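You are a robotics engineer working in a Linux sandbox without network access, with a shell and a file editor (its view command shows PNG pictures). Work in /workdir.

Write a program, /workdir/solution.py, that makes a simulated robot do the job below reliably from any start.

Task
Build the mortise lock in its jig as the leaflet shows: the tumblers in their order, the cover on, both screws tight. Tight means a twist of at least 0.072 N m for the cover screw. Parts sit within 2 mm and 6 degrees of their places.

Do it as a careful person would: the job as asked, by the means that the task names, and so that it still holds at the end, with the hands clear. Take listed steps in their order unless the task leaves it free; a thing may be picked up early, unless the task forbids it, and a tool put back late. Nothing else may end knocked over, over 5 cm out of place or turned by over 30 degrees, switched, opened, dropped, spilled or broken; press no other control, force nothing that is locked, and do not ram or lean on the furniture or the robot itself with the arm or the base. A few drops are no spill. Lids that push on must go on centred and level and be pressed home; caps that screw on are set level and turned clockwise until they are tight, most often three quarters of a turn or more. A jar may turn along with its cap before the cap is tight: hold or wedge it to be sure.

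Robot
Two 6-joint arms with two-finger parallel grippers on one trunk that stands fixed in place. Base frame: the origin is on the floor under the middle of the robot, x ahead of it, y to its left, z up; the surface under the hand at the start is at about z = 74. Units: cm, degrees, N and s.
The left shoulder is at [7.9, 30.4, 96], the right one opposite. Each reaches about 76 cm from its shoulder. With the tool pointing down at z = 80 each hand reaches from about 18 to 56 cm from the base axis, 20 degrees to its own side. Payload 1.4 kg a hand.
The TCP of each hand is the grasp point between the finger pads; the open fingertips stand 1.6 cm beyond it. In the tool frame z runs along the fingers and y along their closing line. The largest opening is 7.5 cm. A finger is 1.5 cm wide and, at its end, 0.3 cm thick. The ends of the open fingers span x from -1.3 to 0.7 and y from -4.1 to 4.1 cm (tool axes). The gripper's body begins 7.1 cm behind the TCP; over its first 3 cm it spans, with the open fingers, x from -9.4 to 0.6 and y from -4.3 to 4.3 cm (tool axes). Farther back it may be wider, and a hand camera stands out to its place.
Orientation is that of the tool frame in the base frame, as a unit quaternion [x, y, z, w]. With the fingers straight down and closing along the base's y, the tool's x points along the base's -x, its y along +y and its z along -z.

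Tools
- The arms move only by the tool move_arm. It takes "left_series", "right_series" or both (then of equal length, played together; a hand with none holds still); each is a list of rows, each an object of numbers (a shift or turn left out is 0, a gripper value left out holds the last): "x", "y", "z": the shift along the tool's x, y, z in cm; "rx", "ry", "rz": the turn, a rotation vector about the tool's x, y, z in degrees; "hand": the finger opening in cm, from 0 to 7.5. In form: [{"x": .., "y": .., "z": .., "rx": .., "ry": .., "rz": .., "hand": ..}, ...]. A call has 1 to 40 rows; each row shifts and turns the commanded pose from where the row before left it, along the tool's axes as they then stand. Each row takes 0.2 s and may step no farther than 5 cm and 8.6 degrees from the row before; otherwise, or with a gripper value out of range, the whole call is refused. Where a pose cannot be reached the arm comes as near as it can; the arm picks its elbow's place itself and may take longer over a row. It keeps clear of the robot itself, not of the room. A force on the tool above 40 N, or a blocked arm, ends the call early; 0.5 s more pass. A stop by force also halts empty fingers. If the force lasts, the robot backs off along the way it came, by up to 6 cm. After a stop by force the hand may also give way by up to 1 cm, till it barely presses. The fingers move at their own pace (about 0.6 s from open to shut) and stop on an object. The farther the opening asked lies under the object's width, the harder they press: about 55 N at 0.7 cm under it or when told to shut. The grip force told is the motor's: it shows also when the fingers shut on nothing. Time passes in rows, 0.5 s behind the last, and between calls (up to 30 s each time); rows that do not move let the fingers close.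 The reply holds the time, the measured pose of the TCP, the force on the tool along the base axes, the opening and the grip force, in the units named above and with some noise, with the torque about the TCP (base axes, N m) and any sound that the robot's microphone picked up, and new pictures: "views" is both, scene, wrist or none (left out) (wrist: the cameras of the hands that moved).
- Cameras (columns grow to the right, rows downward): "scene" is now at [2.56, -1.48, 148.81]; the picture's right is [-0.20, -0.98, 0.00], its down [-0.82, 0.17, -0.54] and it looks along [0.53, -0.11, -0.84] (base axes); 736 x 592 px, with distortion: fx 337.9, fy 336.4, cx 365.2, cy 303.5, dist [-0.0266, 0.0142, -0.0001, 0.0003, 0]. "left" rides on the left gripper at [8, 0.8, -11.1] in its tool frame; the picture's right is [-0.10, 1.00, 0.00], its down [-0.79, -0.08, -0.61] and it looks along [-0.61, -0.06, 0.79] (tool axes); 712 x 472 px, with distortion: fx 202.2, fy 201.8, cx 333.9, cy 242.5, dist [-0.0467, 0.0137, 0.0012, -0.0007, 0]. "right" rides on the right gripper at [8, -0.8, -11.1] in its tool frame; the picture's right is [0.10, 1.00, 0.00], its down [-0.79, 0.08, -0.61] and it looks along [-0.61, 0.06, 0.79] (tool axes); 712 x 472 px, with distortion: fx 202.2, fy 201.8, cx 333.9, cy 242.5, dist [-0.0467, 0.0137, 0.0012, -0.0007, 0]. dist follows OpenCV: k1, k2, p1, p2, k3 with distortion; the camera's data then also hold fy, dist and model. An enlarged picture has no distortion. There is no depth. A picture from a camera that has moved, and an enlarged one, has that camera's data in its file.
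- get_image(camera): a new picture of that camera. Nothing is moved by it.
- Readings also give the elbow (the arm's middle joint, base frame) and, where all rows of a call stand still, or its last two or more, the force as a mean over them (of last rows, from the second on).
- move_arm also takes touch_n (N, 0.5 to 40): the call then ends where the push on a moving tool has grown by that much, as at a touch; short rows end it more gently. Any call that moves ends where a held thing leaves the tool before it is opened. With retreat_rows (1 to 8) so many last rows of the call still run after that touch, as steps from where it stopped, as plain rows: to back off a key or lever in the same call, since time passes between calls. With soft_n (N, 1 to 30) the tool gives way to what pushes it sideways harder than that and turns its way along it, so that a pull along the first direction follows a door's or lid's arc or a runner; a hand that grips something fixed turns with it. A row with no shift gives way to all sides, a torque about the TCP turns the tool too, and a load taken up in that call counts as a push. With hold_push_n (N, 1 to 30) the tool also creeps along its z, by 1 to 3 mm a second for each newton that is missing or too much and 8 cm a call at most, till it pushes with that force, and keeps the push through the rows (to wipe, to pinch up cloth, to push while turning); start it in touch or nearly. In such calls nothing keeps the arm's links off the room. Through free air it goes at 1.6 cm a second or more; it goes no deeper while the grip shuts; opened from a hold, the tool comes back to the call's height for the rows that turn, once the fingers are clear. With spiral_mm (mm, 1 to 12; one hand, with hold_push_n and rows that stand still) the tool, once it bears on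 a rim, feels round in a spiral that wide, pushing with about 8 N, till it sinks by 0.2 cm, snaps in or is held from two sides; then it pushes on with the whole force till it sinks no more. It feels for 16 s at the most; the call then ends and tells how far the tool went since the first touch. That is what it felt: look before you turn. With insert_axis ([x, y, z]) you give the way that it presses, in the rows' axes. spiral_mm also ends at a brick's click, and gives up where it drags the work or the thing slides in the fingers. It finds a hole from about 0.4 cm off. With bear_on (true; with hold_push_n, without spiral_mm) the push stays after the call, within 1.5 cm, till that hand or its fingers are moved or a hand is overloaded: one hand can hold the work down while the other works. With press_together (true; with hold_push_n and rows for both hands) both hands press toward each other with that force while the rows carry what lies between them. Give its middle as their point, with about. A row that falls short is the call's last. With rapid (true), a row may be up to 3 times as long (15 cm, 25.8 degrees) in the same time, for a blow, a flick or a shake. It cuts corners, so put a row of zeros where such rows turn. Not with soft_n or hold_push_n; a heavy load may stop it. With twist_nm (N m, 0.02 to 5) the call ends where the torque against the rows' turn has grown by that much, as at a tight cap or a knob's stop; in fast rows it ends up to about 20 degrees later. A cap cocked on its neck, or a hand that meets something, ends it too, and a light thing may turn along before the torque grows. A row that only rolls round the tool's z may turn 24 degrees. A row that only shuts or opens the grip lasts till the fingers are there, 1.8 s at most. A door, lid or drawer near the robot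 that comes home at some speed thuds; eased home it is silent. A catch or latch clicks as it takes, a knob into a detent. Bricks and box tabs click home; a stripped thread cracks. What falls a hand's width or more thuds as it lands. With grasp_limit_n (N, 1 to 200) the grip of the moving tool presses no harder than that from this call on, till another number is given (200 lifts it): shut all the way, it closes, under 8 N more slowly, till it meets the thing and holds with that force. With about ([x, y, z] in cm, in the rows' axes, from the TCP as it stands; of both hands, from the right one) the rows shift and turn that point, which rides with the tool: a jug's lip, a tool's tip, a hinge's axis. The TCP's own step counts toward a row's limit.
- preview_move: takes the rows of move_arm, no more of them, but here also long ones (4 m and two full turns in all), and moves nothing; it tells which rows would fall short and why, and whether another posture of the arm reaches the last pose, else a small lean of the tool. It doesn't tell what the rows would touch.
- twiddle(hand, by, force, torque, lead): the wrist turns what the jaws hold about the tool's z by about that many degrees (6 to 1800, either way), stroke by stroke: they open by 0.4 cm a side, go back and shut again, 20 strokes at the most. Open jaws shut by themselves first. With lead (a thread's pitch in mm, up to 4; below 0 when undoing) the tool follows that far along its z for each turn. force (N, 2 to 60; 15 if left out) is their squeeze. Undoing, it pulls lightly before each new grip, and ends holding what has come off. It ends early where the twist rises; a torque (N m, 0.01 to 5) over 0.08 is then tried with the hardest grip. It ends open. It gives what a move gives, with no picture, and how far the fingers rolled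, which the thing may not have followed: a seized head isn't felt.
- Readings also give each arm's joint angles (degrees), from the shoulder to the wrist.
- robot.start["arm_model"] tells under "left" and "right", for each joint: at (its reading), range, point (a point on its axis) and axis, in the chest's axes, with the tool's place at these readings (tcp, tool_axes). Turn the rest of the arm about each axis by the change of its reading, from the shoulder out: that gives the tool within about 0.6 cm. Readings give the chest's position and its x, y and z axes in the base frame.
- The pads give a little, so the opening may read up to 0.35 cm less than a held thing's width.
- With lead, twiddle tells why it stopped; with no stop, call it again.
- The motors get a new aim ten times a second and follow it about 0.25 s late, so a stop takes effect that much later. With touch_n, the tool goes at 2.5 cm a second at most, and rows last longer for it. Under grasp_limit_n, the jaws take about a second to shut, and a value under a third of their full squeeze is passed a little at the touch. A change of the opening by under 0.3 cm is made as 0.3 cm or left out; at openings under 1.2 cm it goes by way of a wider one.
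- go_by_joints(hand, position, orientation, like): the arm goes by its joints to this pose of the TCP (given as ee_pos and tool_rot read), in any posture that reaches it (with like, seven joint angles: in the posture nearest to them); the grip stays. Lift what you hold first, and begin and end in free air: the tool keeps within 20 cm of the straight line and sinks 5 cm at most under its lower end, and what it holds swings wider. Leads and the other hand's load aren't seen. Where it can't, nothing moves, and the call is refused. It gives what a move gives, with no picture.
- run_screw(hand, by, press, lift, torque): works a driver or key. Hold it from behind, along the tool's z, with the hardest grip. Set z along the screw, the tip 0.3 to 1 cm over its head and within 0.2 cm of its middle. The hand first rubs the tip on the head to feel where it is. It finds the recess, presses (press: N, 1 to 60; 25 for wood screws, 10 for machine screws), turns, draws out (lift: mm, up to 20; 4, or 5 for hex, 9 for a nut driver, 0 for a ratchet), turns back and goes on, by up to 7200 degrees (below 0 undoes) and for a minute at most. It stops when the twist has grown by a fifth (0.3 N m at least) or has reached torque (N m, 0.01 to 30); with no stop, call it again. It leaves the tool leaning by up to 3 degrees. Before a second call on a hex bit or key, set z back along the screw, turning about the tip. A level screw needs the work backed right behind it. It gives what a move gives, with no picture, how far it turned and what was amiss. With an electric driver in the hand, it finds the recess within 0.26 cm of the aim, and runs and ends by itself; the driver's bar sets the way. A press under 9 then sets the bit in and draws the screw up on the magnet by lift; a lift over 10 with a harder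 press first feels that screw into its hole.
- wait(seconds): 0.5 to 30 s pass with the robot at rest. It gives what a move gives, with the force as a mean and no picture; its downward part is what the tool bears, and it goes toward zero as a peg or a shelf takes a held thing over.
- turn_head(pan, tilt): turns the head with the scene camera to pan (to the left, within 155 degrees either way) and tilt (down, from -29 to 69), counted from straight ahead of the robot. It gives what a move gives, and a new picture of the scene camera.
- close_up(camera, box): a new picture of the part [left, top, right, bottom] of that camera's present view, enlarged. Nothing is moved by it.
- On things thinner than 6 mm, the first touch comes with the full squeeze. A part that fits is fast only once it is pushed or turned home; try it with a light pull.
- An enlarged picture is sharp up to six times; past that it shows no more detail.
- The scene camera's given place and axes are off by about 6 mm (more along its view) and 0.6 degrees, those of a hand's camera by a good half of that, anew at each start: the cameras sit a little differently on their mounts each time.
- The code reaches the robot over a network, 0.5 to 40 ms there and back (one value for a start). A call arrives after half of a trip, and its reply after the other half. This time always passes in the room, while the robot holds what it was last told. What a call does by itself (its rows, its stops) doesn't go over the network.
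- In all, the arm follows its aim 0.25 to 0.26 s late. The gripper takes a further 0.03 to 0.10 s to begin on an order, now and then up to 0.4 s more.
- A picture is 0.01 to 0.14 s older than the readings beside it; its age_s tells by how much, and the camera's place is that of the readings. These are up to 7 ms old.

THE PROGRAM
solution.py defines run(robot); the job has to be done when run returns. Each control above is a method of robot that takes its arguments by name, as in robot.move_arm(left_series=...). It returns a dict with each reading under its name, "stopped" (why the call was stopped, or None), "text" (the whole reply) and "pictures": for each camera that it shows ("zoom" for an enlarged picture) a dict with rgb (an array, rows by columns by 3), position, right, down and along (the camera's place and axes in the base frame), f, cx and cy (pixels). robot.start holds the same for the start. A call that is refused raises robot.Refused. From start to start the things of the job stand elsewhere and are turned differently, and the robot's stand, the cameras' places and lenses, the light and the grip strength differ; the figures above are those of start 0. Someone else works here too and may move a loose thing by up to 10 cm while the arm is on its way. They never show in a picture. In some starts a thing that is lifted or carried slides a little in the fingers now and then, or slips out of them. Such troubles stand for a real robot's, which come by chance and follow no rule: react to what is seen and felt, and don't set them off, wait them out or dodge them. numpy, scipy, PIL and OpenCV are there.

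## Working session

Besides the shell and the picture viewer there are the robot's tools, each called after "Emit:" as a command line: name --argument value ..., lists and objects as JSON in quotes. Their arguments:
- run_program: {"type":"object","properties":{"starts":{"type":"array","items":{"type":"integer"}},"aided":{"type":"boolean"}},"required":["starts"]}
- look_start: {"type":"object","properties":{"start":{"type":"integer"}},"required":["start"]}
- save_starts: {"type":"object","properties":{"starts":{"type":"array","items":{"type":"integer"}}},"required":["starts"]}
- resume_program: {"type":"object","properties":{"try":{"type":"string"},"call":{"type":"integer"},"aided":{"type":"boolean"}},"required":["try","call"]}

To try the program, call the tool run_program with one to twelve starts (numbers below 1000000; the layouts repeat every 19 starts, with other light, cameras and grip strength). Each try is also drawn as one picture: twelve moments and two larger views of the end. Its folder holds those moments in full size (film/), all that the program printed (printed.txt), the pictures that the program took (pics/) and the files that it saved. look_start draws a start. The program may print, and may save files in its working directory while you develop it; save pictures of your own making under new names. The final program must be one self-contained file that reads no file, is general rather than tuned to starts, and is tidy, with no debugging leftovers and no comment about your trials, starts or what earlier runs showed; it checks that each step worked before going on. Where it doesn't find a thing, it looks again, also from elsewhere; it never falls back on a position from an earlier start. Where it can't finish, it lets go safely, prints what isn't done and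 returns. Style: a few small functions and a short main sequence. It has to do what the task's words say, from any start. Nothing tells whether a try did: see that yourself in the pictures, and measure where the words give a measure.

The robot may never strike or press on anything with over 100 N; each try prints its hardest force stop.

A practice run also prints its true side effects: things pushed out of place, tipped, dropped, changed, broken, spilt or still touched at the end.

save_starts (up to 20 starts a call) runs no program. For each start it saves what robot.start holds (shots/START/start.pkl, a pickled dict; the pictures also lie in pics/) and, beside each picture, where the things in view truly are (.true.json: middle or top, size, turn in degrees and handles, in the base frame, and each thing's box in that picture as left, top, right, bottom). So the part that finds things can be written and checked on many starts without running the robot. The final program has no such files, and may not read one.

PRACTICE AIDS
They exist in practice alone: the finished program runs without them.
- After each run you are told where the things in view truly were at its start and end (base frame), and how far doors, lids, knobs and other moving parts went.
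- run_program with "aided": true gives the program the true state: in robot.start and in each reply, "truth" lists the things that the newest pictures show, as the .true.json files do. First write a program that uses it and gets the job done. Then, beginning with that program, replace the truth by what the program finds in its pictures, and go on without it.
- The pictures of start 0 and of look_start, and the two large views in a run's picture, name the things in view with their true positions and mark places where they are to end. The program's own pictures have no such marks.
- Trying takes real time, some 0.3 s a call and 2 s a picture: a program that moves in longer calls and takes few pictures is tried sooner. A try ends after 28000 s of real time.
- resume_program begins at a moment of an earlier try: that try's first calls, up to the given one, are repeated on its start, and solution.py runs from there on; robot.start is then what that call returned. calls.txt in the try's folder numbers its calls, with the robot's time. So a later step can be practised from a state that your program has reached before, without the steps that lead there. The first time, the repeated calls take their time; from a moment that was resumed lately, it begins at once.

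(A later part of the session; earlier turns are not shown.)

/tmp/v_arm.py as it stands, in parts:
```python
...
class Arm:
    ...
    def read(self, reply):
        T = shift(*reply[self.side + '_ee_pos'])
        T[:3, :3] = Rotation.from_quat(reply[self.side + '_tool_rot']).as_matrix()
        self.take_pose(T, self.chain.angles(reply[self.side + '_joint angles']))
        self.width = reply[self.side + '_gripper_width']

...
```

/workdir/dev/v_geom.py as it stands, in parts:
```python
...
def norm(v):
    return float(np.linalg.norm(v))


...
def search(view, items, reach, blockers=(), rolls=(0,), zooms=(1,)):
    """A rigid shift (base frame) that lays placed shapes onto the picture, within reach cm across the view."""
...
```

```bash
cd /workdir/dev; cat > st.py <<'E'
#!/usr/bin/env python3
import glob,re,sys,numpy as np,collections
dz=collections.defaultdict(list); sw=[]
for d in sorted(glob.glob('/workdir/runs/0[5-9]*_start*')):
    try: ls=open(d+'/log.txt').read().split('\n')
    except: continue
    part=None
    for i,l in enumerate(ls):
        m=re.search(r'===== (.*)',l)
        if m: part=m.group(1)
        m=re.search(r'noted (True|False) \[(.*)\]',l)
        if m and part:
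            v=np.array(m.group(2).split(),float)
            if m.group(1)=='True' or (abs(v[:2]).max()<.4 and abs(v[3:]).max()<8):
                m2=re.search(r'seated (True|False)\s+\[(.*)\]',ls[i-1])
                if m2: v=np.array(m2.group(2).split(),float)
                dz[part].append((v[2],d[-12:],m.group(1),v,l[:10]))
        m=re.search(r'seated (True|False)\s+\[(.*)\]',l)
        if m and part and 'screw' not in part and 'noted' not in ls[i+1]:
            v=np.array(m.group(2).split(),float)
            if np.linalg.norm(v[3:])>9: sw.append((d[-12:],part,l[:10],m.group(1),v))
for p,a in dz.items():
    z=np.array([x[0] for x in a if x[2]=='True']); 
    if len(z): print(p,len(z),np.percentile(z,[0,2,10,50,90,98,100]).round(2))
    if 'tumbler' in p or p=='cover':
        for x in a:
            if x[2]=='False' or x[0]<-.04 or x[0]>.14: print('     ',*x[1:])
for s in sw: print(*s)
E
python3 st.py
```

```text
switch 67 [0.08 0.09 0.09 0.11 0.12 0.12 0.13]
motor 66 [0.07 0.07 0.08 0.1  0.12 0.12 0.12]
latch 67 [0.05 0.05 0.05 0.06 0.07 0.07 0.08]
spring 65 [-0.37 -0.31 -0.22  0.    0.    0.    0.  ]
follower 64 [0.   0.05 0.06 0.07 0.09 0.09 0.09]
cam 64 [0.04 0.05 0.05 0.07 0.09 0.1  0.12]
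rocker 63 [0.03 0.03 0.05 0.06 0.07 0.08 0.08]
deadbolt 64 [0.01 0.02 0.03 0.06 0.08 0.09 0.09]
brass tumbler 61 [0.02 0.03 0.05 0.06 0.07 0.08 0.09]
black tumbler 60 [-0.24 -0.07  0.04  0.06  0.07  0.08  0.08]
      069_start164 True [-0.02 -0.05 -0.24 -0.78  0.45  0.79] [1354 5394
      070_start197 False [-0.06 -0.02  0.04 -6.04 -3.13  1.19] [362 784s]
      071_start212 True [-0.05 -0.05 -0.08  1.54 -3.96 -0.36] [353 904s]
steel tumbler 59 [-0.23  0.03  0.06  0.07  0.08  0.08  0.09]
      074_start228 True [-0.03  0.06 -0.23 -0.54  0.11 -2.11] [488 1330s
cover 62 [-0.24 -0.17 -0.03  0.06  0.13  0.17  0.18]
      /054_start98 True [ 0.05  0.07 -0.05  0.45  0.14 -0.02] [515 1404s
      056_start118 True [ 0.12 -0.1  -0.06  0.17 -0.14  0.47] [545 1601s
      056_start126 True [-0.05  0.16  0.15 -0.7   0.29 -0.08] [547 1900s
      068_start151 True [ 0.01 -0.12 -0.16  0.46  0.13 -0.03] [482 1346s
      069_start156 False [-0.1   0.18  0.26  0.07  1.85  0.21] [1953 9098
      069_start156 True [-0.2   0.13  0.18 -0.13  1.54  0.23] [1955 9105
      069_start164 False [-0.02  0.34  0.08 -0.95  0.25 -0.74] [1627 6837
      070_start192 True [ 0.08 -0.09 -0.17  0.18  0.24 -0.11] [589 1389s
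      070_start198 False [ 0.32 -0.03 -0.35  1.86  1.07  1.89] [426 985s]
      070_start205 True [ 0.01 -0.   -0.12 -0.17  1.19 -0.1 ] [497 1354s
      071_start212 True [-0.02  0.05  0.16 -0.61  0.12  0.21] [405 1090s
      071_start218 True [ 0.01  0.13  0.16  2.25 -0.05  0.14] [522 1434s
      071_start224 False [-0.04  0.31  0.48 -1.03  0.17  0.03] [559 1342s
      071_start224 False [-0.37  0.21  0.07 -0.31 -0.2  -1.34] [561 1359s
      074_start228 True [ 0.01  0.05 -0.24  0.5   0.21 -2.83] [704 2705s
      074_start228 True [ 0.08 -0.06  0.17 -1.36  0.28 -0.12] [823 3313s
      074_start234 True [ 0.01 -0.1   0.16  0.88  1.39  0.03] [379 1009s
      074_start235 False [ 0.14  0.28  0.43 -0.55 -4.44 -0.2 ] [401 1068s
      074_start235 False [ 0.15  0.17  0.41 -0.48 -4.17 -0.28] [402 1074s
      074_start235 False [ 0.17  0.21  0.43 -0.51 -3.95 -0.15] [404 1090s
left screw 60 [-0.22 -0.22 -0.21 -0.18 -0.16  0.09  0.22]
right screw 56 [-0.28 -0.27 -0.22 -0.2  -0.12  0.15  0.17]
/054_start84 spring [269 663s] False [  0.34  -0.11   0.22   0.41 -10.51   2.97]
068_start149 switch [88 229s]  True [-0.   -0.06  0.1   9.11  0.49 -0.33]
069_start164 black tumbler [1283 5167 False [ 1.100e-01  1.000e-02  1.450e+00 -1.370e+00 -1.005e+01  5.600e-01]
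069_start164 black tumbler [1289 5190 False [  0.09  -0.     0.47  -3.73 -11.5   -0.67]
070_start200 black tumbler [636 1537s False [  0.48   0.06   1.38  -0.08 -14.8   -0.1 ]
070_start200 black tumbler [639 1555s False [  0.36   0.13   1.43  -0.51 -11.36   0.2 ]
074_start228 steel tumbler [425 1025s False [ -0.21  -0.1    0.63  -1.55 -15.28   0.48]
074_start228 steel tumbler [428 1045s False [ -0.29  -0.09   0.72  -0.31 -13.11   0.16]
074_start232 latch [185 436s] False [ 0.3  -0.19  1.37 -2.39  9.7  -0.17]
074_start232 latch [188 450s] False [ 0.36 -0.16  1.37  0.56 10.61  0.45]
074_start234 spring [161 390s] False [ 0.07  0.01  1.1  -0.48  9.44  0.98]
074_start237 black tumbler [483 1370s False [ -0.31   0.02   0.98  -2.9  -12.75   0.08]
074_start239 switch [71 189s]  False [-0.04 -0.06  0.1  10.43  0.53  0.49]
074_start239 switch [74 196s]  False [ -0.04   0.1    0.18 -11.98   0.29  -0.28]
```

```bash
cd /workdir/dev; F="^left_\|^right_\|^right j\|^chest\|^head\|BLOCKED\|post_obs\| lock [01]\|^ch$\|joints allow\|ribs\|guesses"; ./lg 069_start164 "$F" | awk '$1>=1270 && $1<=1356' | cut -c1-170; echo; ./lg 070_start200 "$F" | awk '$1>=620 && $1<=670' | cut -c1-170; echo;  ./lg 074_start237 "$F" | awk '$1>=468 && $1<=505' | cut -c1-170;echo;  ./lg 074_start228 "$F" | awk '$1>=408 && $1<=430' | cut -c1-170; echo;  ./lg 071_start212 "$F" | awk '$1>=335 && $1<=385' | cut -c1-170
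```

```text
1270 refine 1270r q .82 [.14 .04 -.17 .52 -.35 -.01]
1274 refine 1273r,1274l q .84 [.05 . -.05 -.27 -.33 .12]
1276 settle 52,21,46 17,18,33
1278 refine 1277r,1278l q .65 [-.27 -.01 .26 .25 1.01 .03]
1280 settle 32,5,44 13,3,44
1283 refine 1282r,1283l q .58 [.02 .01 .25 -1.51 -9.75 .4 ]
1283 seated False [ .11 .01 1.45 -1.37 -10.05 .56]
1286 refine 1285r,1286l q .64 [-.03 -.01 .21 .37 -7.28 -.39]
1286 seated False [.13 .02 1.52 .47 -7.48 -.2 ]
1289 refine 1288r,1289l q .64 [ .16 .03 -.13 -3.86 -12.14 -.66]
1289 seated False [ .09 -. .47 -3.73 -11.5 -.67]
1289 reach:746 < press:780 < try_entry:1759 < lower_in:1776 < put_in:1818 < deliver:2044 < deliver:2270 < shift_part:2061 < fit_part:2076 < persist:2099 Setback('the righ
1290 grip 0 2.11 28.5
1290 travel:1252 < put_in:1814 < deliver:2044 < deliver:2270 < shift_part:2054 < fit_part:2076 < persist:2099 Setback('the right arm cannot reach there')
1291 grip 0 2.11 28.7
1293 STOPPED move_arm stopped in row 6 (right hand): the held thing left the tool; the commanded pose is now the measured one
1293 follow:722 < glide:741 < travel:1261 < put_down:1792 < set_aside:1807 < deliver:2042 < deliver:2270 < shift_part:2054 < fit_part:2076 < persist:2099 Blocked('the rig
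1294 grip 0 .07 .1
1299 refine 1298r,1299l q .86 [.03 -.01 .06 -2.44 .2 .03]
1299 refine 1298r,1299l q .80 [.02 -.09 .12 -5.66 -1.94 -3.65]
1299 refine 1298r,1299l q .82 [.14 .03 .06 2.41 -4.78 1.95]
1299 rummaged [12.64] [13.14 12.48 12.04] [.86 .8 .82]
1299 seated False [ .27 .9 -.27 .17 .17 -32.09]
1299 noted False [-.01 -.06 -.27 .11 .2 -32.09]
1299 spot black tumbler True [51.91 -14.71 75.69] yaw -32 down [. -. -1.]
1299 TRUE @1299 [51.2, -13.6, 75.5] yaw -122.0 tilt 0
1299 choose_move black tumbler right w 1.96 pick h-32 t18 place h-120 t18 e98
1305 refine 1304r,1305l q .86 [-.01 .01 .09 2.24 -3.18 .51]
1305 refine 1304r,1305l q .67 [-.02 -.03 .04 -8.4 .96 -.22]
1305 refine 1304r,1305l q .56 [.08 . .22 -7.63 -6.28 3.69]
1305 rummaged [12.08 11.18] [12.59 11.12 9.6 ] [.86 .67 .56]
1305 seated False [ .26 .91 -.25 -.32 -.11 -31.92]
1305 noted False [-.01 -.05 -.25 -.37 -.07 -31.92]
1305 spot black tumbler True [51.9 -14.69 75.7 ] yaw -32 down [-.01 .01 -1. ]
1305 TRUE @1305 [51.2, -13.6, 75.5] yaw -122.0 tilt 0
1305 choose_move black tumbler right w 1.96 pick h-32 t18 place h-120 t18 e97
1310 settle 15,-9,11 -22,-6,-44 16,-0,5 -2,-0,-3
1312 at grasp [-.04 -.02 -.06]
1313 grip 0 1.99 28.9
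1315 refine 1315r q .82 [-.01 .06 -.08 .51 -.8 4.89]
1320 grip 2.99 2.98 .0
1321 choose_move black tumbler right w 2.2 pick h-120 t12 place h0 t12 e80
1323 refine 1323r q .84 [.04 .07 .1 .53 .01 -.05]
1323 seated False [-18.42 -47.6 -1.41 -.62 -.95 -120.45]
1323 noted False [-21.39 -49.05 -1.39 -.84 -.81 -120.45]
1323 spot black tumbler True [33.23 -63.2 74.55] yaw -120 down [-.02 -.01 -1. ]
1323 TRUE @1323 [33.1, -61.7, 74.1] yaw 150.0 tilt 0
1323 choose_move black tumbler right w 2.2 pick h-120 t13 place h0 t12 e80
1325 settle -4,2,6
1326 at grasp [-.04 -.07 .04]
1327 grip 0 2.08 28.0
1329 refine 1329r q .83 [.08 .09 -.22 -.43 .27 -.33]
1332 refine 1331r,1332l q .85 [-.03 -. .04 -.27 -.02 .07]
1336 settle 61,-1,48 41,2,49 30,10,60 28,2,47
1338 refine 1337r,1338l q .83 [.01 .01 -.01 -.45 -.09 .23]
1346 settle -16,-3,-1 23,12,43 -2,15,39 1,-1,8 3,-4,18 39,-4,65 -18,0,20 28,24,53
1349 refine 1348r,1349l q .83 [-.01 -. .03 .01 -.34 -.05]
1349 seated True [-.04 -.03 -.23 .23 .24 -.04]
1349 seated True c [-.04 -.03 -.23 .23 .24 -.04]
1351 grip 2.68 2.68 .0
1354 refine 1353r,1354l q .88 [-.02 -.05 -.24 -.78 .45 .79]
1354 seated True [-.02 -.05 -.24 -.78 .45 .79]
1354 noted True [-.02 -.03 -.25 -.77 .45 .79]
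1354 ===== steel tumbler
1354 choose_move steel tumbler right w 2.2 pick h-0 t12 place h0 t12 e80
1356 refine 1356r q .88 [.02 -. -.02 -.04 -.13 .01]
1356 seated False [-12.31 -16.45 -.87 -.37 -.5 .07]
1356 noted False [-12.39 -16.38 -.85 -.38 -.5 .07]
1356 spot steel tumbler True [39.34 -32.05 75.38] yaw 0 down [-.01 .01 -1. ]
1356 TRUE @1356 [38.7, -31.0, 75.4] yaw -90.0 tilt 0
1356 choose_move steel tumbler right w 2.2 pick h0 t13 place h0 t12 e80

623 settle 27,22,74 28,10,68 -17,5,5 26,17,56 27,-9,47 2,16,19
625 refine 0624r,0625l q .78 [-.02 .01 .02 -.3 -.36 .22]
633 settle 28,-2,53 10,-1,44 2,-8,50 -21,3,6 0,6,15 18,11,24 21,12,56 31,-8,38
636 refine 0635r,0636l q .48 [-.04 .05 .16 .43 -8.58 1.83]
636 refine 0635r,0636l q .78 [-.07 -.02 .38 -.65 -13.67 -.54]
636 seated False [ .48 .06 1.38 -.08 -14.8 -.1 ]
639 refine 0638r,0639l q .76 [-.05 .01 .27 -.37 -10.22 .13]
639 seated False [ .36 .13 1.43 -.51 -11.36 .2 ]
639 reach:746 < press:780 < try_entry:1791 < lower_in:1808 < put_in:1850 < deliver:2076 < shift_part:2093 < fit_part:2114 < persist:2137 Setback('the right arm cannot rea
640 grip 0 2.08 29.4
640 travel:1271 < put_in:1846 < deliver:2076 < shift_part:2086 < fit_part:2114 < persist:2137 Setback('the right arm cannot reach there')
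641 grip 0 2.08 29.6
646 grip 3.08 3.1 .0
647 choose_move black tumbler right w 2.2 pick h20 t30 place h-1 t30 e80
649 refine 0649r q .84 [-.03 -.01 .02 -.09 .04 -.04]
649 seated False [-12.75 -45.55 -1.38 -.72 1.22 20.17]
649 noted False [-12.15 -45.13 -1.4 -.72 1.21 20.17]
649 spot black tumbler True [42.25 -54.31 74.57] yaw 19 down [.02 .01 -1. ]
649 choose_move black tumbler right w 2.2 pick h19 t29 place h-1 t30 e80
650 settle 
651 at grasp [.03 . .08]
652 grip 0 2.11 26.8
654 refine 0654r q .79 [.29 .05 -.22 2.55 .96 1.37]
657 refine 0656r,0657l q .78 [.04 -. -.05 -1.9 .03 .12]
663 settle 41,5,54 55,10,63 33,8,39 18,28,56 8,5,57 4,2,23
665 refine 0664r,0665l q .79 [.01 -. .01 .49 -.47 .03]
668 settle 19,27,35 5,6,50 10,3,34

468 refine 0468r q .79 [.3 -.01 .09 -.49 -.58 .59]
471 refine 0470r,0471l q .82 [.12 -. -.09 -1.05 -.34 .09]
473 settle 31,21,68 13,-1,21
475 refine 0474r,0475l q .70 [.25 .02 -.17 2.9 -1.37 .01]
480 settle 32,10,63 26,13,57 6,21,29 10,15,41 3,8,25
483 refine 0482r,0483l q .61 [-.33 -.01 .61 -3.24 -12.62 -.03]
483 seated False [-.31 .02 .98 -2.9 -12.75 .08]
486 refine 0485r,0486l q .78 [.01 -.01 .04 .05 -3.76 -.57]
486 seated True [.03 -.02 .27 .48 -3.81 -.57]
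486 seated True c [.03 -.02 .27 .48 -3.81 -.57]
488 grip 2.71 2.69 .1
491 refine 0490r,0491l q .84 [. -.04 .05 -.95 .15 .96]
491 seated True [. -.04 .05 -.95 .15 .96]
491 noted True [. -.02 .05 -.95 .16 .96]
491 ===== steel tumbler
491 choose_move steel tumbler right w 2.2 pick h0 t18 place h0 t18 e83
493 refine 0493r q .89 [-. -. -. -.06 -.01 .05]
493 seated False [-12.09 -16.63 -.75 -.58 -.5 -.13]
493 noted False [-12.19 -16.57 -.73 -.58 -.49 -.13]
493 spot steel tumbler True [37.97 -26.21 75.5 ] yaw 0 down [-.01 .01 -1. ]
493 choose_move steel tumbler right w 2.2 pick h0 t19 place h0 t18 e83
496 settle 3,-13,-6 -1,-7,-9
497 at grasp [. -. .12]
498 grip 0 2.11 26.5
500 refine 0500r q .76 [.01 -.01 -.12 -.19 .41 -.3 ]
503 refine 0502r,0503l q .83 [.01 -.01 -.01 -.57 .13 . ]
504 settle 22,12,39

408 refine 0408r q .81 [-.03 -.02 -.07 .46 .29 -.05]
411 refine 0410r,0411l q .80 [-.01 -.02 .02 -.37 -.33 . ]
412 settle 9,-5,34
414 refine 0413r,0414l q .70 [.1 .02 -.13 1.19 -1.41 -.17]
422 settle 28,14,48 42,-1,69 31,31,49 24,1,35 -8,11,13 25,2,34 15,-7,25 12,3,57
425 refine 0424r,0425l q .80 [-. . .13 -1.6 -15.43 .31]
425 seated False [-.21 -.1 .63 -1.55 -15.28 .48]
428 refine 0427r,0428l q .79 [-.07 -.01 .29 -.32 -13.6 .2 ]
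428 seated False [-.29 -.09 .72 -.31 -13.11 .16]
428 reach:747 < press:781 < try_entry:1846 < lower_in:1863 < put_in:1905 < deliver:2131 < shift_part:2148 < fit_part:2169 < persist:2192 Setback('the right arm cannot rea
429 grip 0 2.13 26.8
429 travel:1285 < put_in:1901 < deliver:2131 < shift_part:2141 < fit_part:2169 < persist:2192 Setback('the right arm cannot reach there')
430 grip 0 2.13 27.4

335 refine 0335r q .80 [.09 .01 .04 .06 -.44 .29]
339 refine 0338r,0339l q .80 [.2 .01 -.17 -.66 -.79 -.18]
341 settle 33,14,62 19,8,49
343 refine 0342r,0343l q .81 [-.02 .01 .02 .36 .07 .09]
345 settle -3,0,8 13,7,29
348 refine 0347r,0348l q .80 [-. -.01 -. -.66 .15 .46]
348 seated True [-.03 -.07 .2 -.67 .5 .65]
348 seated True c [-.03 -.07 .2 -.67 .5 .65]
350 grip 2.71 2.7 .0
353 refine 0352r,0353l q .63 [-.05 -.05 -.08 1.54 -3.96 -.36]
353 seated True [-.05 -.05 -.08 1.54 -3.96 -.36]
353 noted True [-.04 -.06 .05 1.55 -3.96 -.37]
353 ===== steel tumbler
353 choose_move steel tumbler right w 2.2 pick h-1 t18 place h-0 t18 e76
355 refine 0355r q .89 [-.01 -. .01 -.15 .08 .05]
355 seated False [-15.3 -16.41 -.72 -.78 -.54 -.26]
355 noted False [-15.28 -16.44 -.69 -.78 -.54 -.25]
355 spot steel tumbler True [36.18 -25.94 75.52] yaw -0 down [-.01 .01 -1. ]
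355 choose_move steel tumbler right w 2.2 pick h-0 t19 place h-0 t18 e76
359 settle 11,-16,8 -14,-8,-11 -3,-2,-6
360 at grasp [. -.06 . ]
361 grip 0 2.11 27.5
363 refine 0363r q .80 [-.02 .03 .03 .5 .33 .2 ]
366 refine 0365r,0366l q .83 [. -.01 -.01 -.79 .36 -.03]
369 settle 31,17,65 35,16,49 18,9,30
371 refine 0370r,0371l q .85 [-.01 -. .01 .21 -.19 .26]
375 settle -0,4,34 25,5,54 18,13,33 11,-1,27
378 refine 0377r,0378l q .85 [-.01 -. . .22 -.02 -.22]
378 seated True [-.03 -.04 .36 .3 .28 -.02]
378 seated True c [-.03 -.04 .36 .3 .28 -.02]
380 grip 2.71 2.7 .0
383 refine 0382r,0383l q .88 [-.04 -.03 .08 -.6 .34 .11]
383 seated True [-.04 -.03 .08 -.6 .34 .11]
383 noted True [-.04 -.03 .07 -.6 .34 .11]
383 ===== cover
383 choose_move cover right w 2.68 pick h124 t33 place h-30 t30 e58
385 refine 0385r q .88 [-.01 -. -.01 .12 . -.08]
385 seated False [-17.44 -7.6 -1.34 -1.06 -7.09 154.68]
385 noted False [-17.39 -7.55 -1.32 -.82 -7.13 154.68]
385 spot cover True [33.65 -12.52 76.11] yaw 155 down [-.01 .09 -1. ]
385 choose_move cover right w 2.68 pick h125 t33 place h-30 t30 e58
```

```bash
cd /workdir/dev; cat v_parts.py; grep -n "def rests_on" -A16 v_geom.py; cat v_drive.py; cat x_log.py
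```

```text
TABLE, BOARD, FLOOR = 74.0, 74.5, 75.05  # heights of the mat, the blue boards and the case's floor


def sticker(x0, x1, y0, y1, z):
    return box(x0, x1, y0, y1, z, z + 0.002)


def tumbler(neck, colour):
    outline = [(x, s * y) for x, y in ((-4.4, 0.6), (-4, 1.1), (-2, 1.1), (0, 0.8), (0.4, 0.69), (0.69, 0.4), (0.8, 0))
               for s in (-1, 1)]
    z = 0.278, 0.28
    return Shape((plate(outline, *z), disc(0, 0, 0.335, *z, 16), box(-3.73, -2.98, -0.365, 0.365, *z),
                  box(-2.98, -2.5, neck - 0.15, neck + 0.15, *z), box(-2.5, -1.8, -0.6, 0.6, *z)), colours=colour)


SWITCH = Shape(box(-1, 1, -0.5, 0.5, 0, 1.3), box(-0.8, -0.4, -0.2, 0.2, 1.3, 1.43), colours='green red')
MOTOR = Shape(plate(rounded(-0.2, 1.4, -0.9, 0.9, 0.15), 0, 1.3), plate(rounded(-1.4, -0.2, -0.89, 0.89, 0.22), 0, 1.16),
              disc(0.8, 0, 0.3, 1.3, 1.42, 12), sticker(-1.15, -0.45, -0.6, 0.6, 1.16), colours='steel black gold white')
LATCH = Shape(np.array([(x, y, z) for y in (-1.2, 1.2) for x, z in ((0, 0), (0, 1.45), (-2.18, 1.45), (-3.3, 0.2), (-3.3, 0))]),
              box(0, 4.41, -0.345, 0.345, 0, 0.64), box(4.41, 4.8, -1, 1, 0, 1.35), colours='gold grey')
SPRING = Shape(rod((0.6, -1.4), (0.6, 1.4)) + [0, 0, 0.6], colours='dark')
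FOLLOWER = Shape(disc(0, 0, 1.135, 0.6, 1.85), disc(0, 0, 0.8, 0, 0.6),
                 (lathe(0, 0, (0.8, 1.85), (0.8, 2.11), (0.715, 2.2)), box(-0.5, 0.5, -0.5, 0.5, 2.19, 2.2)),
                 plate([(-0.48, 1), (0.48, 1), (0.215, 3.58), (-0.215, 3.58)], 1.13, 1.65), colours='gold')
CAM = Shape((disc(0, 0, 0.8, 0, 1.43), disc(0, 0, 0.335, 0, 1.43, 12)), box(-0.33, 0.33, -1.8, -0.7, 0, 0.61), colours='red')
ROCKER = Shape((disc(0, 0, 0.745, 0, 1.43), disc(0, 0, 0.335, 0, 1.43, 12)),
               plate([(-0.33, 0.65), (0.33, 0.65), (0.3, 2.71), (0, 3), (-0.3, 2.71)], 0, 0.5), colours='dark')
DEADBOLT = Shape(box(-3.4, 0, -1.7, 1.7, 0, 1.47), box(1.61, 2.11, -0.25, 0.25, 0.27, 1.45),
                 (box(0, 6.4, -1.5, 1.5, 0.268, 0.27), box(4.86, 5.88, -0.33, 0.33, 0.268, 0.27)))
COVER = Shape((plate(rounded(-4.88, 4.9, -8.8, 8.8, 0.33), 0.198, 0.2),
               *[disc(x, y, r, 0.198, 0.2, 12) for (x, y), r in zip([*SCREW_HOLES, (3.7, 7.8), (2.2, -4.6)], (0.3, 0.3, 0.34, 0.34))]),
              (disc(1, 1.6, 1.34, 0.2, 1.39), disc(1, 1.6, 0.835, 0.2, 1.39)), sticker(-3.42, -1.01, -6.02, -1, 0.2),
              colours='grey grey white')
# A screw that lies on the bench looks thinner than it is, for its flanks mirror the ground.
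SCREW, SCREW_GLINT = (Shape(lathe(0, 0, (shank - 0.06, 0), (shank, 0.1), (shank, 1.4), sides=12), disc(0, 0, head, 1.4, 1.76, 12))
                      for shank, head in ((0.235, 0.44), (0.2, 0.37)))
ROUND = SPRING, SCREW
RECESS = 0, 0, 1.76  # the mouth of a screw's recess
RACK_BLOCK = Shape(box(-3.5, 3.5, -13.7, 5.3, -7, 0), colours='gold')
LOCK = Shape(*JIG.clouds[:1], *CASE.clouds, *JIG.clouds[1:], colours=' '.join(JIG.colours[:1] + CASE.colours + JIG.colours[1:]))
STAND, TABLETOP = Shape(box(-20, 17, -45, 45, 79, 86.5)), Shape(box(0, 120, -120, 120, -70, 0))
OUT_OF_REACH = Shape(box(73, 120, -120, 120, 0, 0.1)), shift(z=TABLE)

# The driver's frame lies in its top, the rack's in the mouth of the driver's hole.
TIP = shift(z=-22.25)
BIT = Shape(disc(0, 0, 0.335, -19.85, -13.4, 12), lathe(0, 0, (0.295, -19.85), (0.295, -21.55), (0.07, -22.25), sides=12))
DRIVER = Shape(np.vstack([plate(rounded(-2.1, 2.1, -2.1, 2.1, 0.6), -10.3, -0.45), plate(rounded(-1.7, 1.7, -1.7, 1.7, 0.25), -10.75, 0)]),
               lathe(0, 0, (1.43, -10.75), (1.43, -12.6), (0.65, -13.4)), *BIT.clouds,
               box(-3.05, 2.05, -0.38, 0.38, -12.18, -11.34), *[box(-1.3, 1.3, y, y + 0.002, -9.38, -2.97) for y in (-2.102, 2.1)],
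               colours='red black grey grey red black')
RACK = Shape((box(-3.5, 3.5, -13.7, 5.3, -7, 0), disc(0, 0, 0.52, -6, 0, 12)),
             lathe(0, -8.2, (1, 2.3), (1.6, 10), (1.16, 12.5), sides=12), colours='gold')
LEAFLET_FOOT = Shape(apply(turn(y=31), box(0, 0.3, -21, 21, 0, 5)) + [0, 0, 0.2])
LEAFLET = Shape(apply(turn(y=31), box(0, 0.3, -21, 21, 0, 30)) + [0, 0, 0.2], box(0, 19, -21, 21, 0, 0.3))

# The gripper, in the tool frame. A finger is given by cuts (z, x0, x1, y0, y1); its y counts from its pad.
FINGER_CUTS = np.array([(-5, -9.4, 0.45, 0.3, 2.4), (-3, -6, 0.44, 0.11, 1.54), (-1.14, -3.3, 0.44, 0.05, 0.76), (1.6, -0.72, 0.4, 0.01, 0.28)])
FINGERS = [Shape(*[np.vstack([box(*cut[1:], cut[0], cut[0])[::2] for cut in FINGER_CUTS[k:k + 2]]) * [1, s, 1] for k in range(3)])
           for s in (1, -1)]
PALM = Shape(box(-9.6, 0.5, -4.5, 4.5, -8.2, -5), disc(-4.4, 0, 3.2, -27, -8.2, 8))
CAMERA = Shape(np.vstack([box(7, 9.8, -2, 2, -13.1, -10.3), box(-2, -1, -1, 1, -13, -11)]))
PINCH = shift(-0.15, 0, 1.3)

# For keeping clear of things the gripper is a set of balls (x, y, z, radius, share of the opening).
BALLS = np.array([
    *[(x, s * y, z, 0.13, s / 2) for z, count in [*product((1.47, -1.14, -2, -3, -4, -5), [5]), *product(np.arange(1.3, -1, -0.17), [2])]
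      for x0, x1, y0, y1 in [[np.interp(z, FINGER_CUTS[:, 0], column) for column in FINGER_CUTS.T[1:]]]
      for x, y, s in product(np.linspace(x0 + 0.15, x1 - 0.12, count), (y0 + 0.13, y1 - 0.13), (1, -1))],
    *[(x, y, -6.6, 1.9, 0) for x, y in product((-8.3, -5.8, -3.3, -0.8), (-3.3, 0, 3.3))],
    *[(-4.4, 0, z, 3.6, 0) for z in (-10, -14, -18, -22, -25)], (4, 0, -12, 1.2, 0), (8.4, -0.8, -11.7, 1.7, 0), (8.4, 0.8, -11.7, 1.7, 0)])
225:def rests_on(items, shape, T):
226-    """Whether a placed shape about touches one of the others, and reaches into none."""
227-    return -0.7 < max(max(other.depth(apply(inv(U) @ T, np.vstack([shape.skin, shape.inside]))),
228-                           shape.depth(apply(inv(T) @ U, other.skin))) for other, U in items) < 0.3
229-
230-
231-# ---------------------------------------------------------------- pictures and edge fitting
232-
233-# log(red / green) and log(blue / green) of the colours on the bench
234-HUES = dict(mat=(-0.49, -0.25), blue=(-0.4, 0.47), grey=(0, 0), green=(-1.0, -0.62), red=(0.9, -0.1), gold=(0.15, -0.6))
235-
236-
237-class View:
238-    """An undistorted picture with its camera's pose."""
239-
240-    def __init__(self, picture, pose=None):
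241-        self.rgb = np.ascontiguousarray(picture['rgb'])


# ---------------------------------------------------------------- driving the screws

DRIVEN = 0.4  # how high a screw's tip is in the lock once its head bears on the cover
CLEAR = 8.2  # how far the driver is raised to clear its rack
WEIGHT = 4.6  # the driver's, in N
PRESSES = 14  # how often the driver is tried on one screw


def ease_of_driving(cell, arm, screw, G):
    """ease for each turn of the driver over a screw (rows) and each grasp on it (columns)."""
    poses = cell.lock @ shift(*screw.seat[:2, 3], -1) @ inv(TIP) @ screw.same
    return ease(cell, arm, cell.driver, poses[:, None], G, np.full(len(G), 4.2))


def plan_driver(cell):
    """The best arm and grasp for the driver."""
    driver = cell.driver
    G, widths, _ = driver.grasps
    merit = np.array([ease(cell, arm, driver, driver.pose, G, widths + driver.opening)
                      + sum(ease_of_driving(cell, arm, screw, G).max(0) for screw in cell.screws) for arm in cell.arms])
    if not np.isfinite(merit).any():
        raise Setback('the driver cannot be reached')
    side, k = np.unravel_index(merit.argmax(), merit.shape)
    return cell.arms[side], G[k]


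def sight_driver(cell, arm, view=None):
    """Note how the driver sits in the fingers, where it turns easily about their closing line; returns its pose."""
    held = arm.load[0][1]
    arm.load = [(DRIVER, shift(held[0, 3], 0, held[2, 3]) @ turn(y=np.degrees(np.arctan2(held[0, 2], held[2, 2]))))]
    return check_load(cell, arm, cell.driver, [view or arm.look(*load_view(arm))], (0, -5, 5, -10, 10, -16, 16),
                      (0.15, 0.01, 0.15, 0.1, 5, 0.1))


def leave_driver(arm):
    """Open the hand and take it off the driver: back along the fingers or, where the arm can't do that, up."""
    arm.grip(7.5)
    arm.load = []
    try:
        arm.move(arm.tool() @ shift(z=-10), pace=2)
    except Setback:
        arm.lift(10)


def take_driver(cell):
    """Close in on the driver, looking twice, and grip it. Returns the arm."""
    driver = cell.driver
    if driver.pose is None:
        take_stock(cell)
    arm, G = plan_driver(cell)
    travel(cell, arm, arm.joints_for(driver.pose @ G @ shift(z=-10)), hand=7.5)
    for reach, back in (3, 4), (1, 0):
        T, quality = refine([arm.look(driver.middle, 11)], DRIVER, driver.pose, shift(*driver.middle), (1, 1, 0.5, 1.5, 1.5, 5),
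                            cell.blockers(but=driver), reach)
        if quality < 0.55:
            driver.pose = None
            raise Setback('the driver is not where it was')
        driver.pose = T
        arm.move(T @ G @ shift(z=-back), pace=2)
    arm.move(T @ G)
    arm.grip(0)
    if abs(arm.width - 4.2) > 0.3:
        leave_driver(arm)
        raise Setback('the fingers did not close on the driver')
    arm.load, arm.unborne, driver.pose, driver.origin = [(DRIVER, inv(arm.tool()) @ T)], WEIGHT, None, T
    return arm


def draw_out(cell, arm):
    """Draw the held driver straight up out of its rack. It binds there unless the wrist is braced for its weight."""
    driver, last = cell.driver, -np.inf
    for _ in range(18):
        height = (arm.tool() - tool_for(arm, driver.origin))[2, 3]
        say('  draw',arm.unborne,((arm.tool()-tool_for(arm,driver.origin))@arm.tip)[:3,3],rotvec(arm.tool()@inv(tool_for(arm,driver.origin))),arm.reply[arm.side+'_ft_force'],arm.reply[arm.side+'_ft_torque']) # DEBUG
        if height > CLEAR - 0.6 and (sight_driver(cell, arm) - driver.origin)[2, 3] > driver.entry + 0.8:
            driver.origin = None
            return
        try:
            if arm.unborne:
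                arm.bear(arm.unborne)
                arm.unborne = 0
                continue
            if height < min(last + 0.3, driver.entry):
                arm.move(arm.tool() @ turn(y=-2))
            arm.move(tool_for(arm, driver.origin, min(height + 0.8 + height / 5, CLEAR + 0.2)))
            last = height
        except Blocked:
            arm.unborne = WEIGHT / 2
    raise Setback('the driver does not come out of its rack')


def sight_bit(cell, arm, screw):
    """Let the other camera look at the bit and the screw from two sides, and note where both are."""
    other, head, driver = arm.other, apply(screw.pose, RECESS), arm.tool() @ arm.load[0][1]
    views = watch(cell, [other], head + [0, 0, 1.5], 4.5)
    post_observer(cell, arm, arm.q, np.linspace(head - [0, 0, 0.3], head + [0, 0, 4], 5), views[0].pose[:3, 3])
    views += watch(cell, [other], head + [0, 0, 1.5], 4.5)
    fits = [refine(views, DRIVER, driver, driver @ TIP, (0.5, 0.5, 0.4, 0.7, 0.7, 0.5), cell.things(), reach) for reach in (0.8, 2)]
    seen, quality = max(fits, key=lambda f: f[1])
    if quality < 0.55:
        raise Setback('the bit is not to be seen')
    arm.nudge(shift(*((seen - driver) @ TIP)[:3, 3]) @ arm.tool())
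    tips = [cell.lock @ shift(*screw.seat[:2, 3], DRIVEN + z) for z in (0, 0.25, 0.5, 0.75)]
    fits = [refine(views, SCREW, T, T, (0.05, 0.05, 0.12, 4, 4, 1), cell.blockers(but=screw), 0.1) for T in tips]
    fits.append(refine(views, SCREW, tips[-1], tips[-1], (0.1, 0.1, 0.2, 8, 8, 1), cell.blockers(but=screw), 0.3, LEANS[:9]))
    screw.pose = max(fits, key=lambda f: f[1])[0]


def run_in(arm, bit_at, depth):
    """Set the bit in and press, which starts the driver, while the screw goes in by depth. Tells whether the clutch clicked."""
    arm.press((bit_at(-0.3), (0, 0, -2)), (bit_at(-0.45 - depth), (0, 0, -12.5)), sink=(arm.tool() - bit_at(-0.1))[2, 3])
    heard = arm.reply['text']
    for _ in range(4):
        if 'click' not in heard:
            arm.drive([{}] * 12)
            heard += arm.reply['text']
    say('  drive','click' in heard,heard.count('clock'),((arm.tool()-bit_at(0))@arm.tip)[:3,3],rotvec(arm.tool()@inv(bit_at(0))),arm.reply[arm.side+'_ft_force']) # DEBUG
    arm.follow(np.linspace(arm.command, arm.q, 4))
    heard += arm.reply['text']
    bit = arm.tool() @ arm.tip
    arm.move(shift(*bit[:3, 3]) @ turn(z=6) @ shift(*-bit[:3, 3]) @ arm.tool())  # untwisted, the bit lets go of the head
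    arm.lift(0.6)
    arm.lift(1.2)
    return 'click' in heard


def tighten(cell, arm, screw):
    """Press the driver onto a screw, if this hold on it allows that, till its clutch clicks and the head bears on the cover."""
    def bit_at(height):
        return tool_for(arm, shift(*apply(screw.pose, RECESS)) @ inv(TIP) @ rotation, height)
    merit = ease_of_driving(cell, arm, screw, inv(arm.load[0][1])[None])[:, 0]
    if not np.isfinite(merit).any():
        return
    rotation, clicked = turn(z=yaw_of(cell.lock)) @ screw.same[merit.argmax()], False
    travel(cell, arm, arm.joints_for(bit_at(3.5), spare=3))
    post_observer(cell, arm, arm.reach(bit_at(1.3)), apply(screw.pose, np.linspace((0, 0, 1.5), (0, 0, 6), 5)))
    while True:
        sight_driver(cell, arm)
        arm.settle(bit_at(0), 0.25, 0.3, above=1.3)
        sight_bit(cell, arm, screw)
        say('  screw',as_six(inv(cell.lock)@screw.pose),as_six(arm.load[0][1])) # DEBUG
        depth = (inv(cell.lock) @ screw.pose)[2, 3] - DRIVEN
        screw.tight, screw.presses = clicked and depth < 0.15, screw.presses + 1
        if screw.tight or screw.presses > PRESSES:
            return arm.move(bit_at(3.5))
        if arm.settle(bit_at(0), 0.08, 0.22, above=0.4, tries=12):
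            clicked = run_in(arm, bit_at, max(depth, 0))
        else:
            arm.lift(1.5)


def find_hole(cell, arm):
    """Look at the rack from a step back, and feel for its hole with the bit, which slides forward as it lands."""
    driver = cell.driver
    travel(cell, arm, arm.joints_for(tool_for(arm, cell.rack @ shift(x=-10) @ driver.seat, CLEAR + 0.5)))
    view = arm.look(apply(cell.rack, (0, -3, 3)), 12)
    sight_driver(cell, arm, view)
    rack, quality = refine([view], RACK, cell.rack, cell.rack, (1, 1, 0.1, 0.5, 0.5, 5), arm.body(), 3)
    if quality < 0.45:
        raise Setback('the rack is not to be seen')
    cell.rack = rack
    for angle, distance in [(0, 0), *product(range(0, 360, 60), [0.55]), *product(range(0, 360, 30), [1.1])]:
        home = shift(*apply(turn(z=angle), (distance, 0, 0)) + rack[:3, 3] - [0.25, 0, 0]) @ turn(z=yaw_of(rack)) @ driver.seat
        arm.move(tool_for(arm, home, CLEAR), pace=2)
        arm.settle(tool_for(arm, home, driver.entry), 0.15, 0.3, above=0.6)
        for depth, sink in (2, 1.0), (3, 0):
            arm.press((tool_for(arm, home, driver.entry - depth), (0, 0, -0.5)), sink=sink)
            miss = ((arm.tool() - tool_for(arm, home, driver.entry)) @ arm.tip)[:3, 3]
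            say('  rack',miss) # DEBUG
            if miss[2] < -1.2:
                driver.origin = home
                return
            if norm(miss[:2]) > 0.7:
                break
        arm.follow([arm.q])
    raise Setback('the driver does not go into its rack')


def put_driver_back(cell, arm):
    """Lower the driver into its rack, and let go."""
    driver = cell.driver
    if driver.origin is None:
        find_hole(cell, arm)
    for height in np.arange((arm.tool() - tool_for(arm, driver.origin))[2, 3] - 1, -1.4, -1.2):
        arm.move(tool_for(arm, driver.origin, max(height, -0.2)))
        say('  lower',((arm.tool()-tool_for(arm,driver.origin))@arm.tip)[:3,3],rotvec(arm.tool()@inv(tool_for(arm,driver.origin)))) # DEBUG
    arm.bear(-WEIGHT / 2)
    driver.pose = driver.origin
    leave_driver(arm)


import sys,pickle,time,builtins,traceback
np.set_printoptions(suppress=True,linewidth=200,precision=2)
LOG=[]; CELL=[None]; T0=time.time()
def keep(v,tag,**k):
    LOG.append(dict(tag=tag,f=v.f,centre=v.centre,pose=v.pose,**k)); v.tag=tag
    cv2.imwrite('p_%s.jpg'%tag,v.rgb[...,::-1],[cv2.IMWRITE_JPEG_QUALITY,97])
    return v
def snap():
    c=CELL[0]
    return dict(lock=c.lock,leaflet=c.leaflet,rack=c.rack,rests=[s.corners for s,_ in c.rests],parts=[(p.pose,p.done) for p in c.parts+[c.driver]],
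        arms=[dict(q=a.q,command=a.command,width=a.width,errors=a.errors,eye=a.eye,fixes=list(a.fixes),load=[([p.shape for p in c.parts+[c.driver]].index(s),h) for s,h in a.load]) for a in c.arms],calls=NCALL[0])
def restore(c,s,move=True):
    c.lock,c.leaflet,c.rack=s['lock'],s['leaflet'],s['rack']; c.rests=[(Shape(x),np.eye(4)) for x in s['rests']]
    if c.rack is not None: c.driver.pose=c.rack@c.driver.seat
    for p,(T,d) in zip(c.parts+[c.driver],s['parts']): p.pose,p.done=T,d
    for a,d in zip(c.arms,s['arms']):
        a.q,a.command,a.width,a.errors,a.eye,a.fixes=d['q'],d['command'],d['width'],d['errors'],d['eye'],d['fixes']; a.load=[((c.parts+[c.driver])[i].shape,h) for i,h in d['load']]
    if c.arms[0].fixes: c.stand=shift(*np.mean([(inv(undo)-a.chain.pose(q))[:3,3] for a in c.arms for q,undo in a.fixes],0))
NCALL=[0]
class Counting:
    def __init__(s,r): s.r=r; s.start=r.start; s.Refused=r.Refused
    def __getattr__(s,n):
        f=getattr(s.r,n)
        def g(*a,**k):
            NCALL[0]+=1; out=f(*a,**k)
            if out.get('stopped'): say('  STOPPED',n,out['stopped'])
            return out
        return g
def trace(): return ' < '.join('%s:%d'%(f.name,f.lineno) for f in traceback.extract_tb(sys.exc_info()[2])[::-1] if f.name!='g')+' '+repr(sys.exc_info()[1])
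def save():
    pickle.dump(LOG,open('log.pkl','wb'))
OUT=open('log.txt','w')
def say(*a): builtins.print('[%d %.0fs]'%(NCALL[0],time.time()-T0),*a,file=OUT,flush=True)
_look=Arm.look
def look(self,point,radius):
    return keep(_look(self,point,radius),'%04d%s'%(NCALL[0],self.side[0]),state=snap(),point=point,radius=radius)
Arm.look=look
_survey=survey
def survey(robot): return keep(_survey(robot),'%04dtop'%NCALL[0],state=snap())
_init=Cell.__init__
def init(self,robot):
    _init(self,Counting(robot)); CELL[0]=self
    pickle.dump(dict(robot.start,pictures={k:dict(p,rgb=np.zeros(p['rgb'].shape[:2]+(0,))) for k,p in robot.start['pictures'].items()}),open('start.pkl','wb'))
Cell.__init__=init
_vol=view_of_lock
def view_of_lock(cell,arm,point,radius,*a,**k):
    before=arm.tool()@arm.eye; v,q=_vol(cell,arm,point,radius,*a,**k)
    say('lock',v.tag,'q %.2f'%q,as_six(shift(*-np.array(point))@v.pose@inv(before)@shift(*point))); LOG[-1]['anchored']=v.pose
    return v,q
_ff=find_fingers
def find_fingers(arm):
    e=arm.eye; _ff(arm); say('eye',as_six(arm.eye@inv(e)))
```

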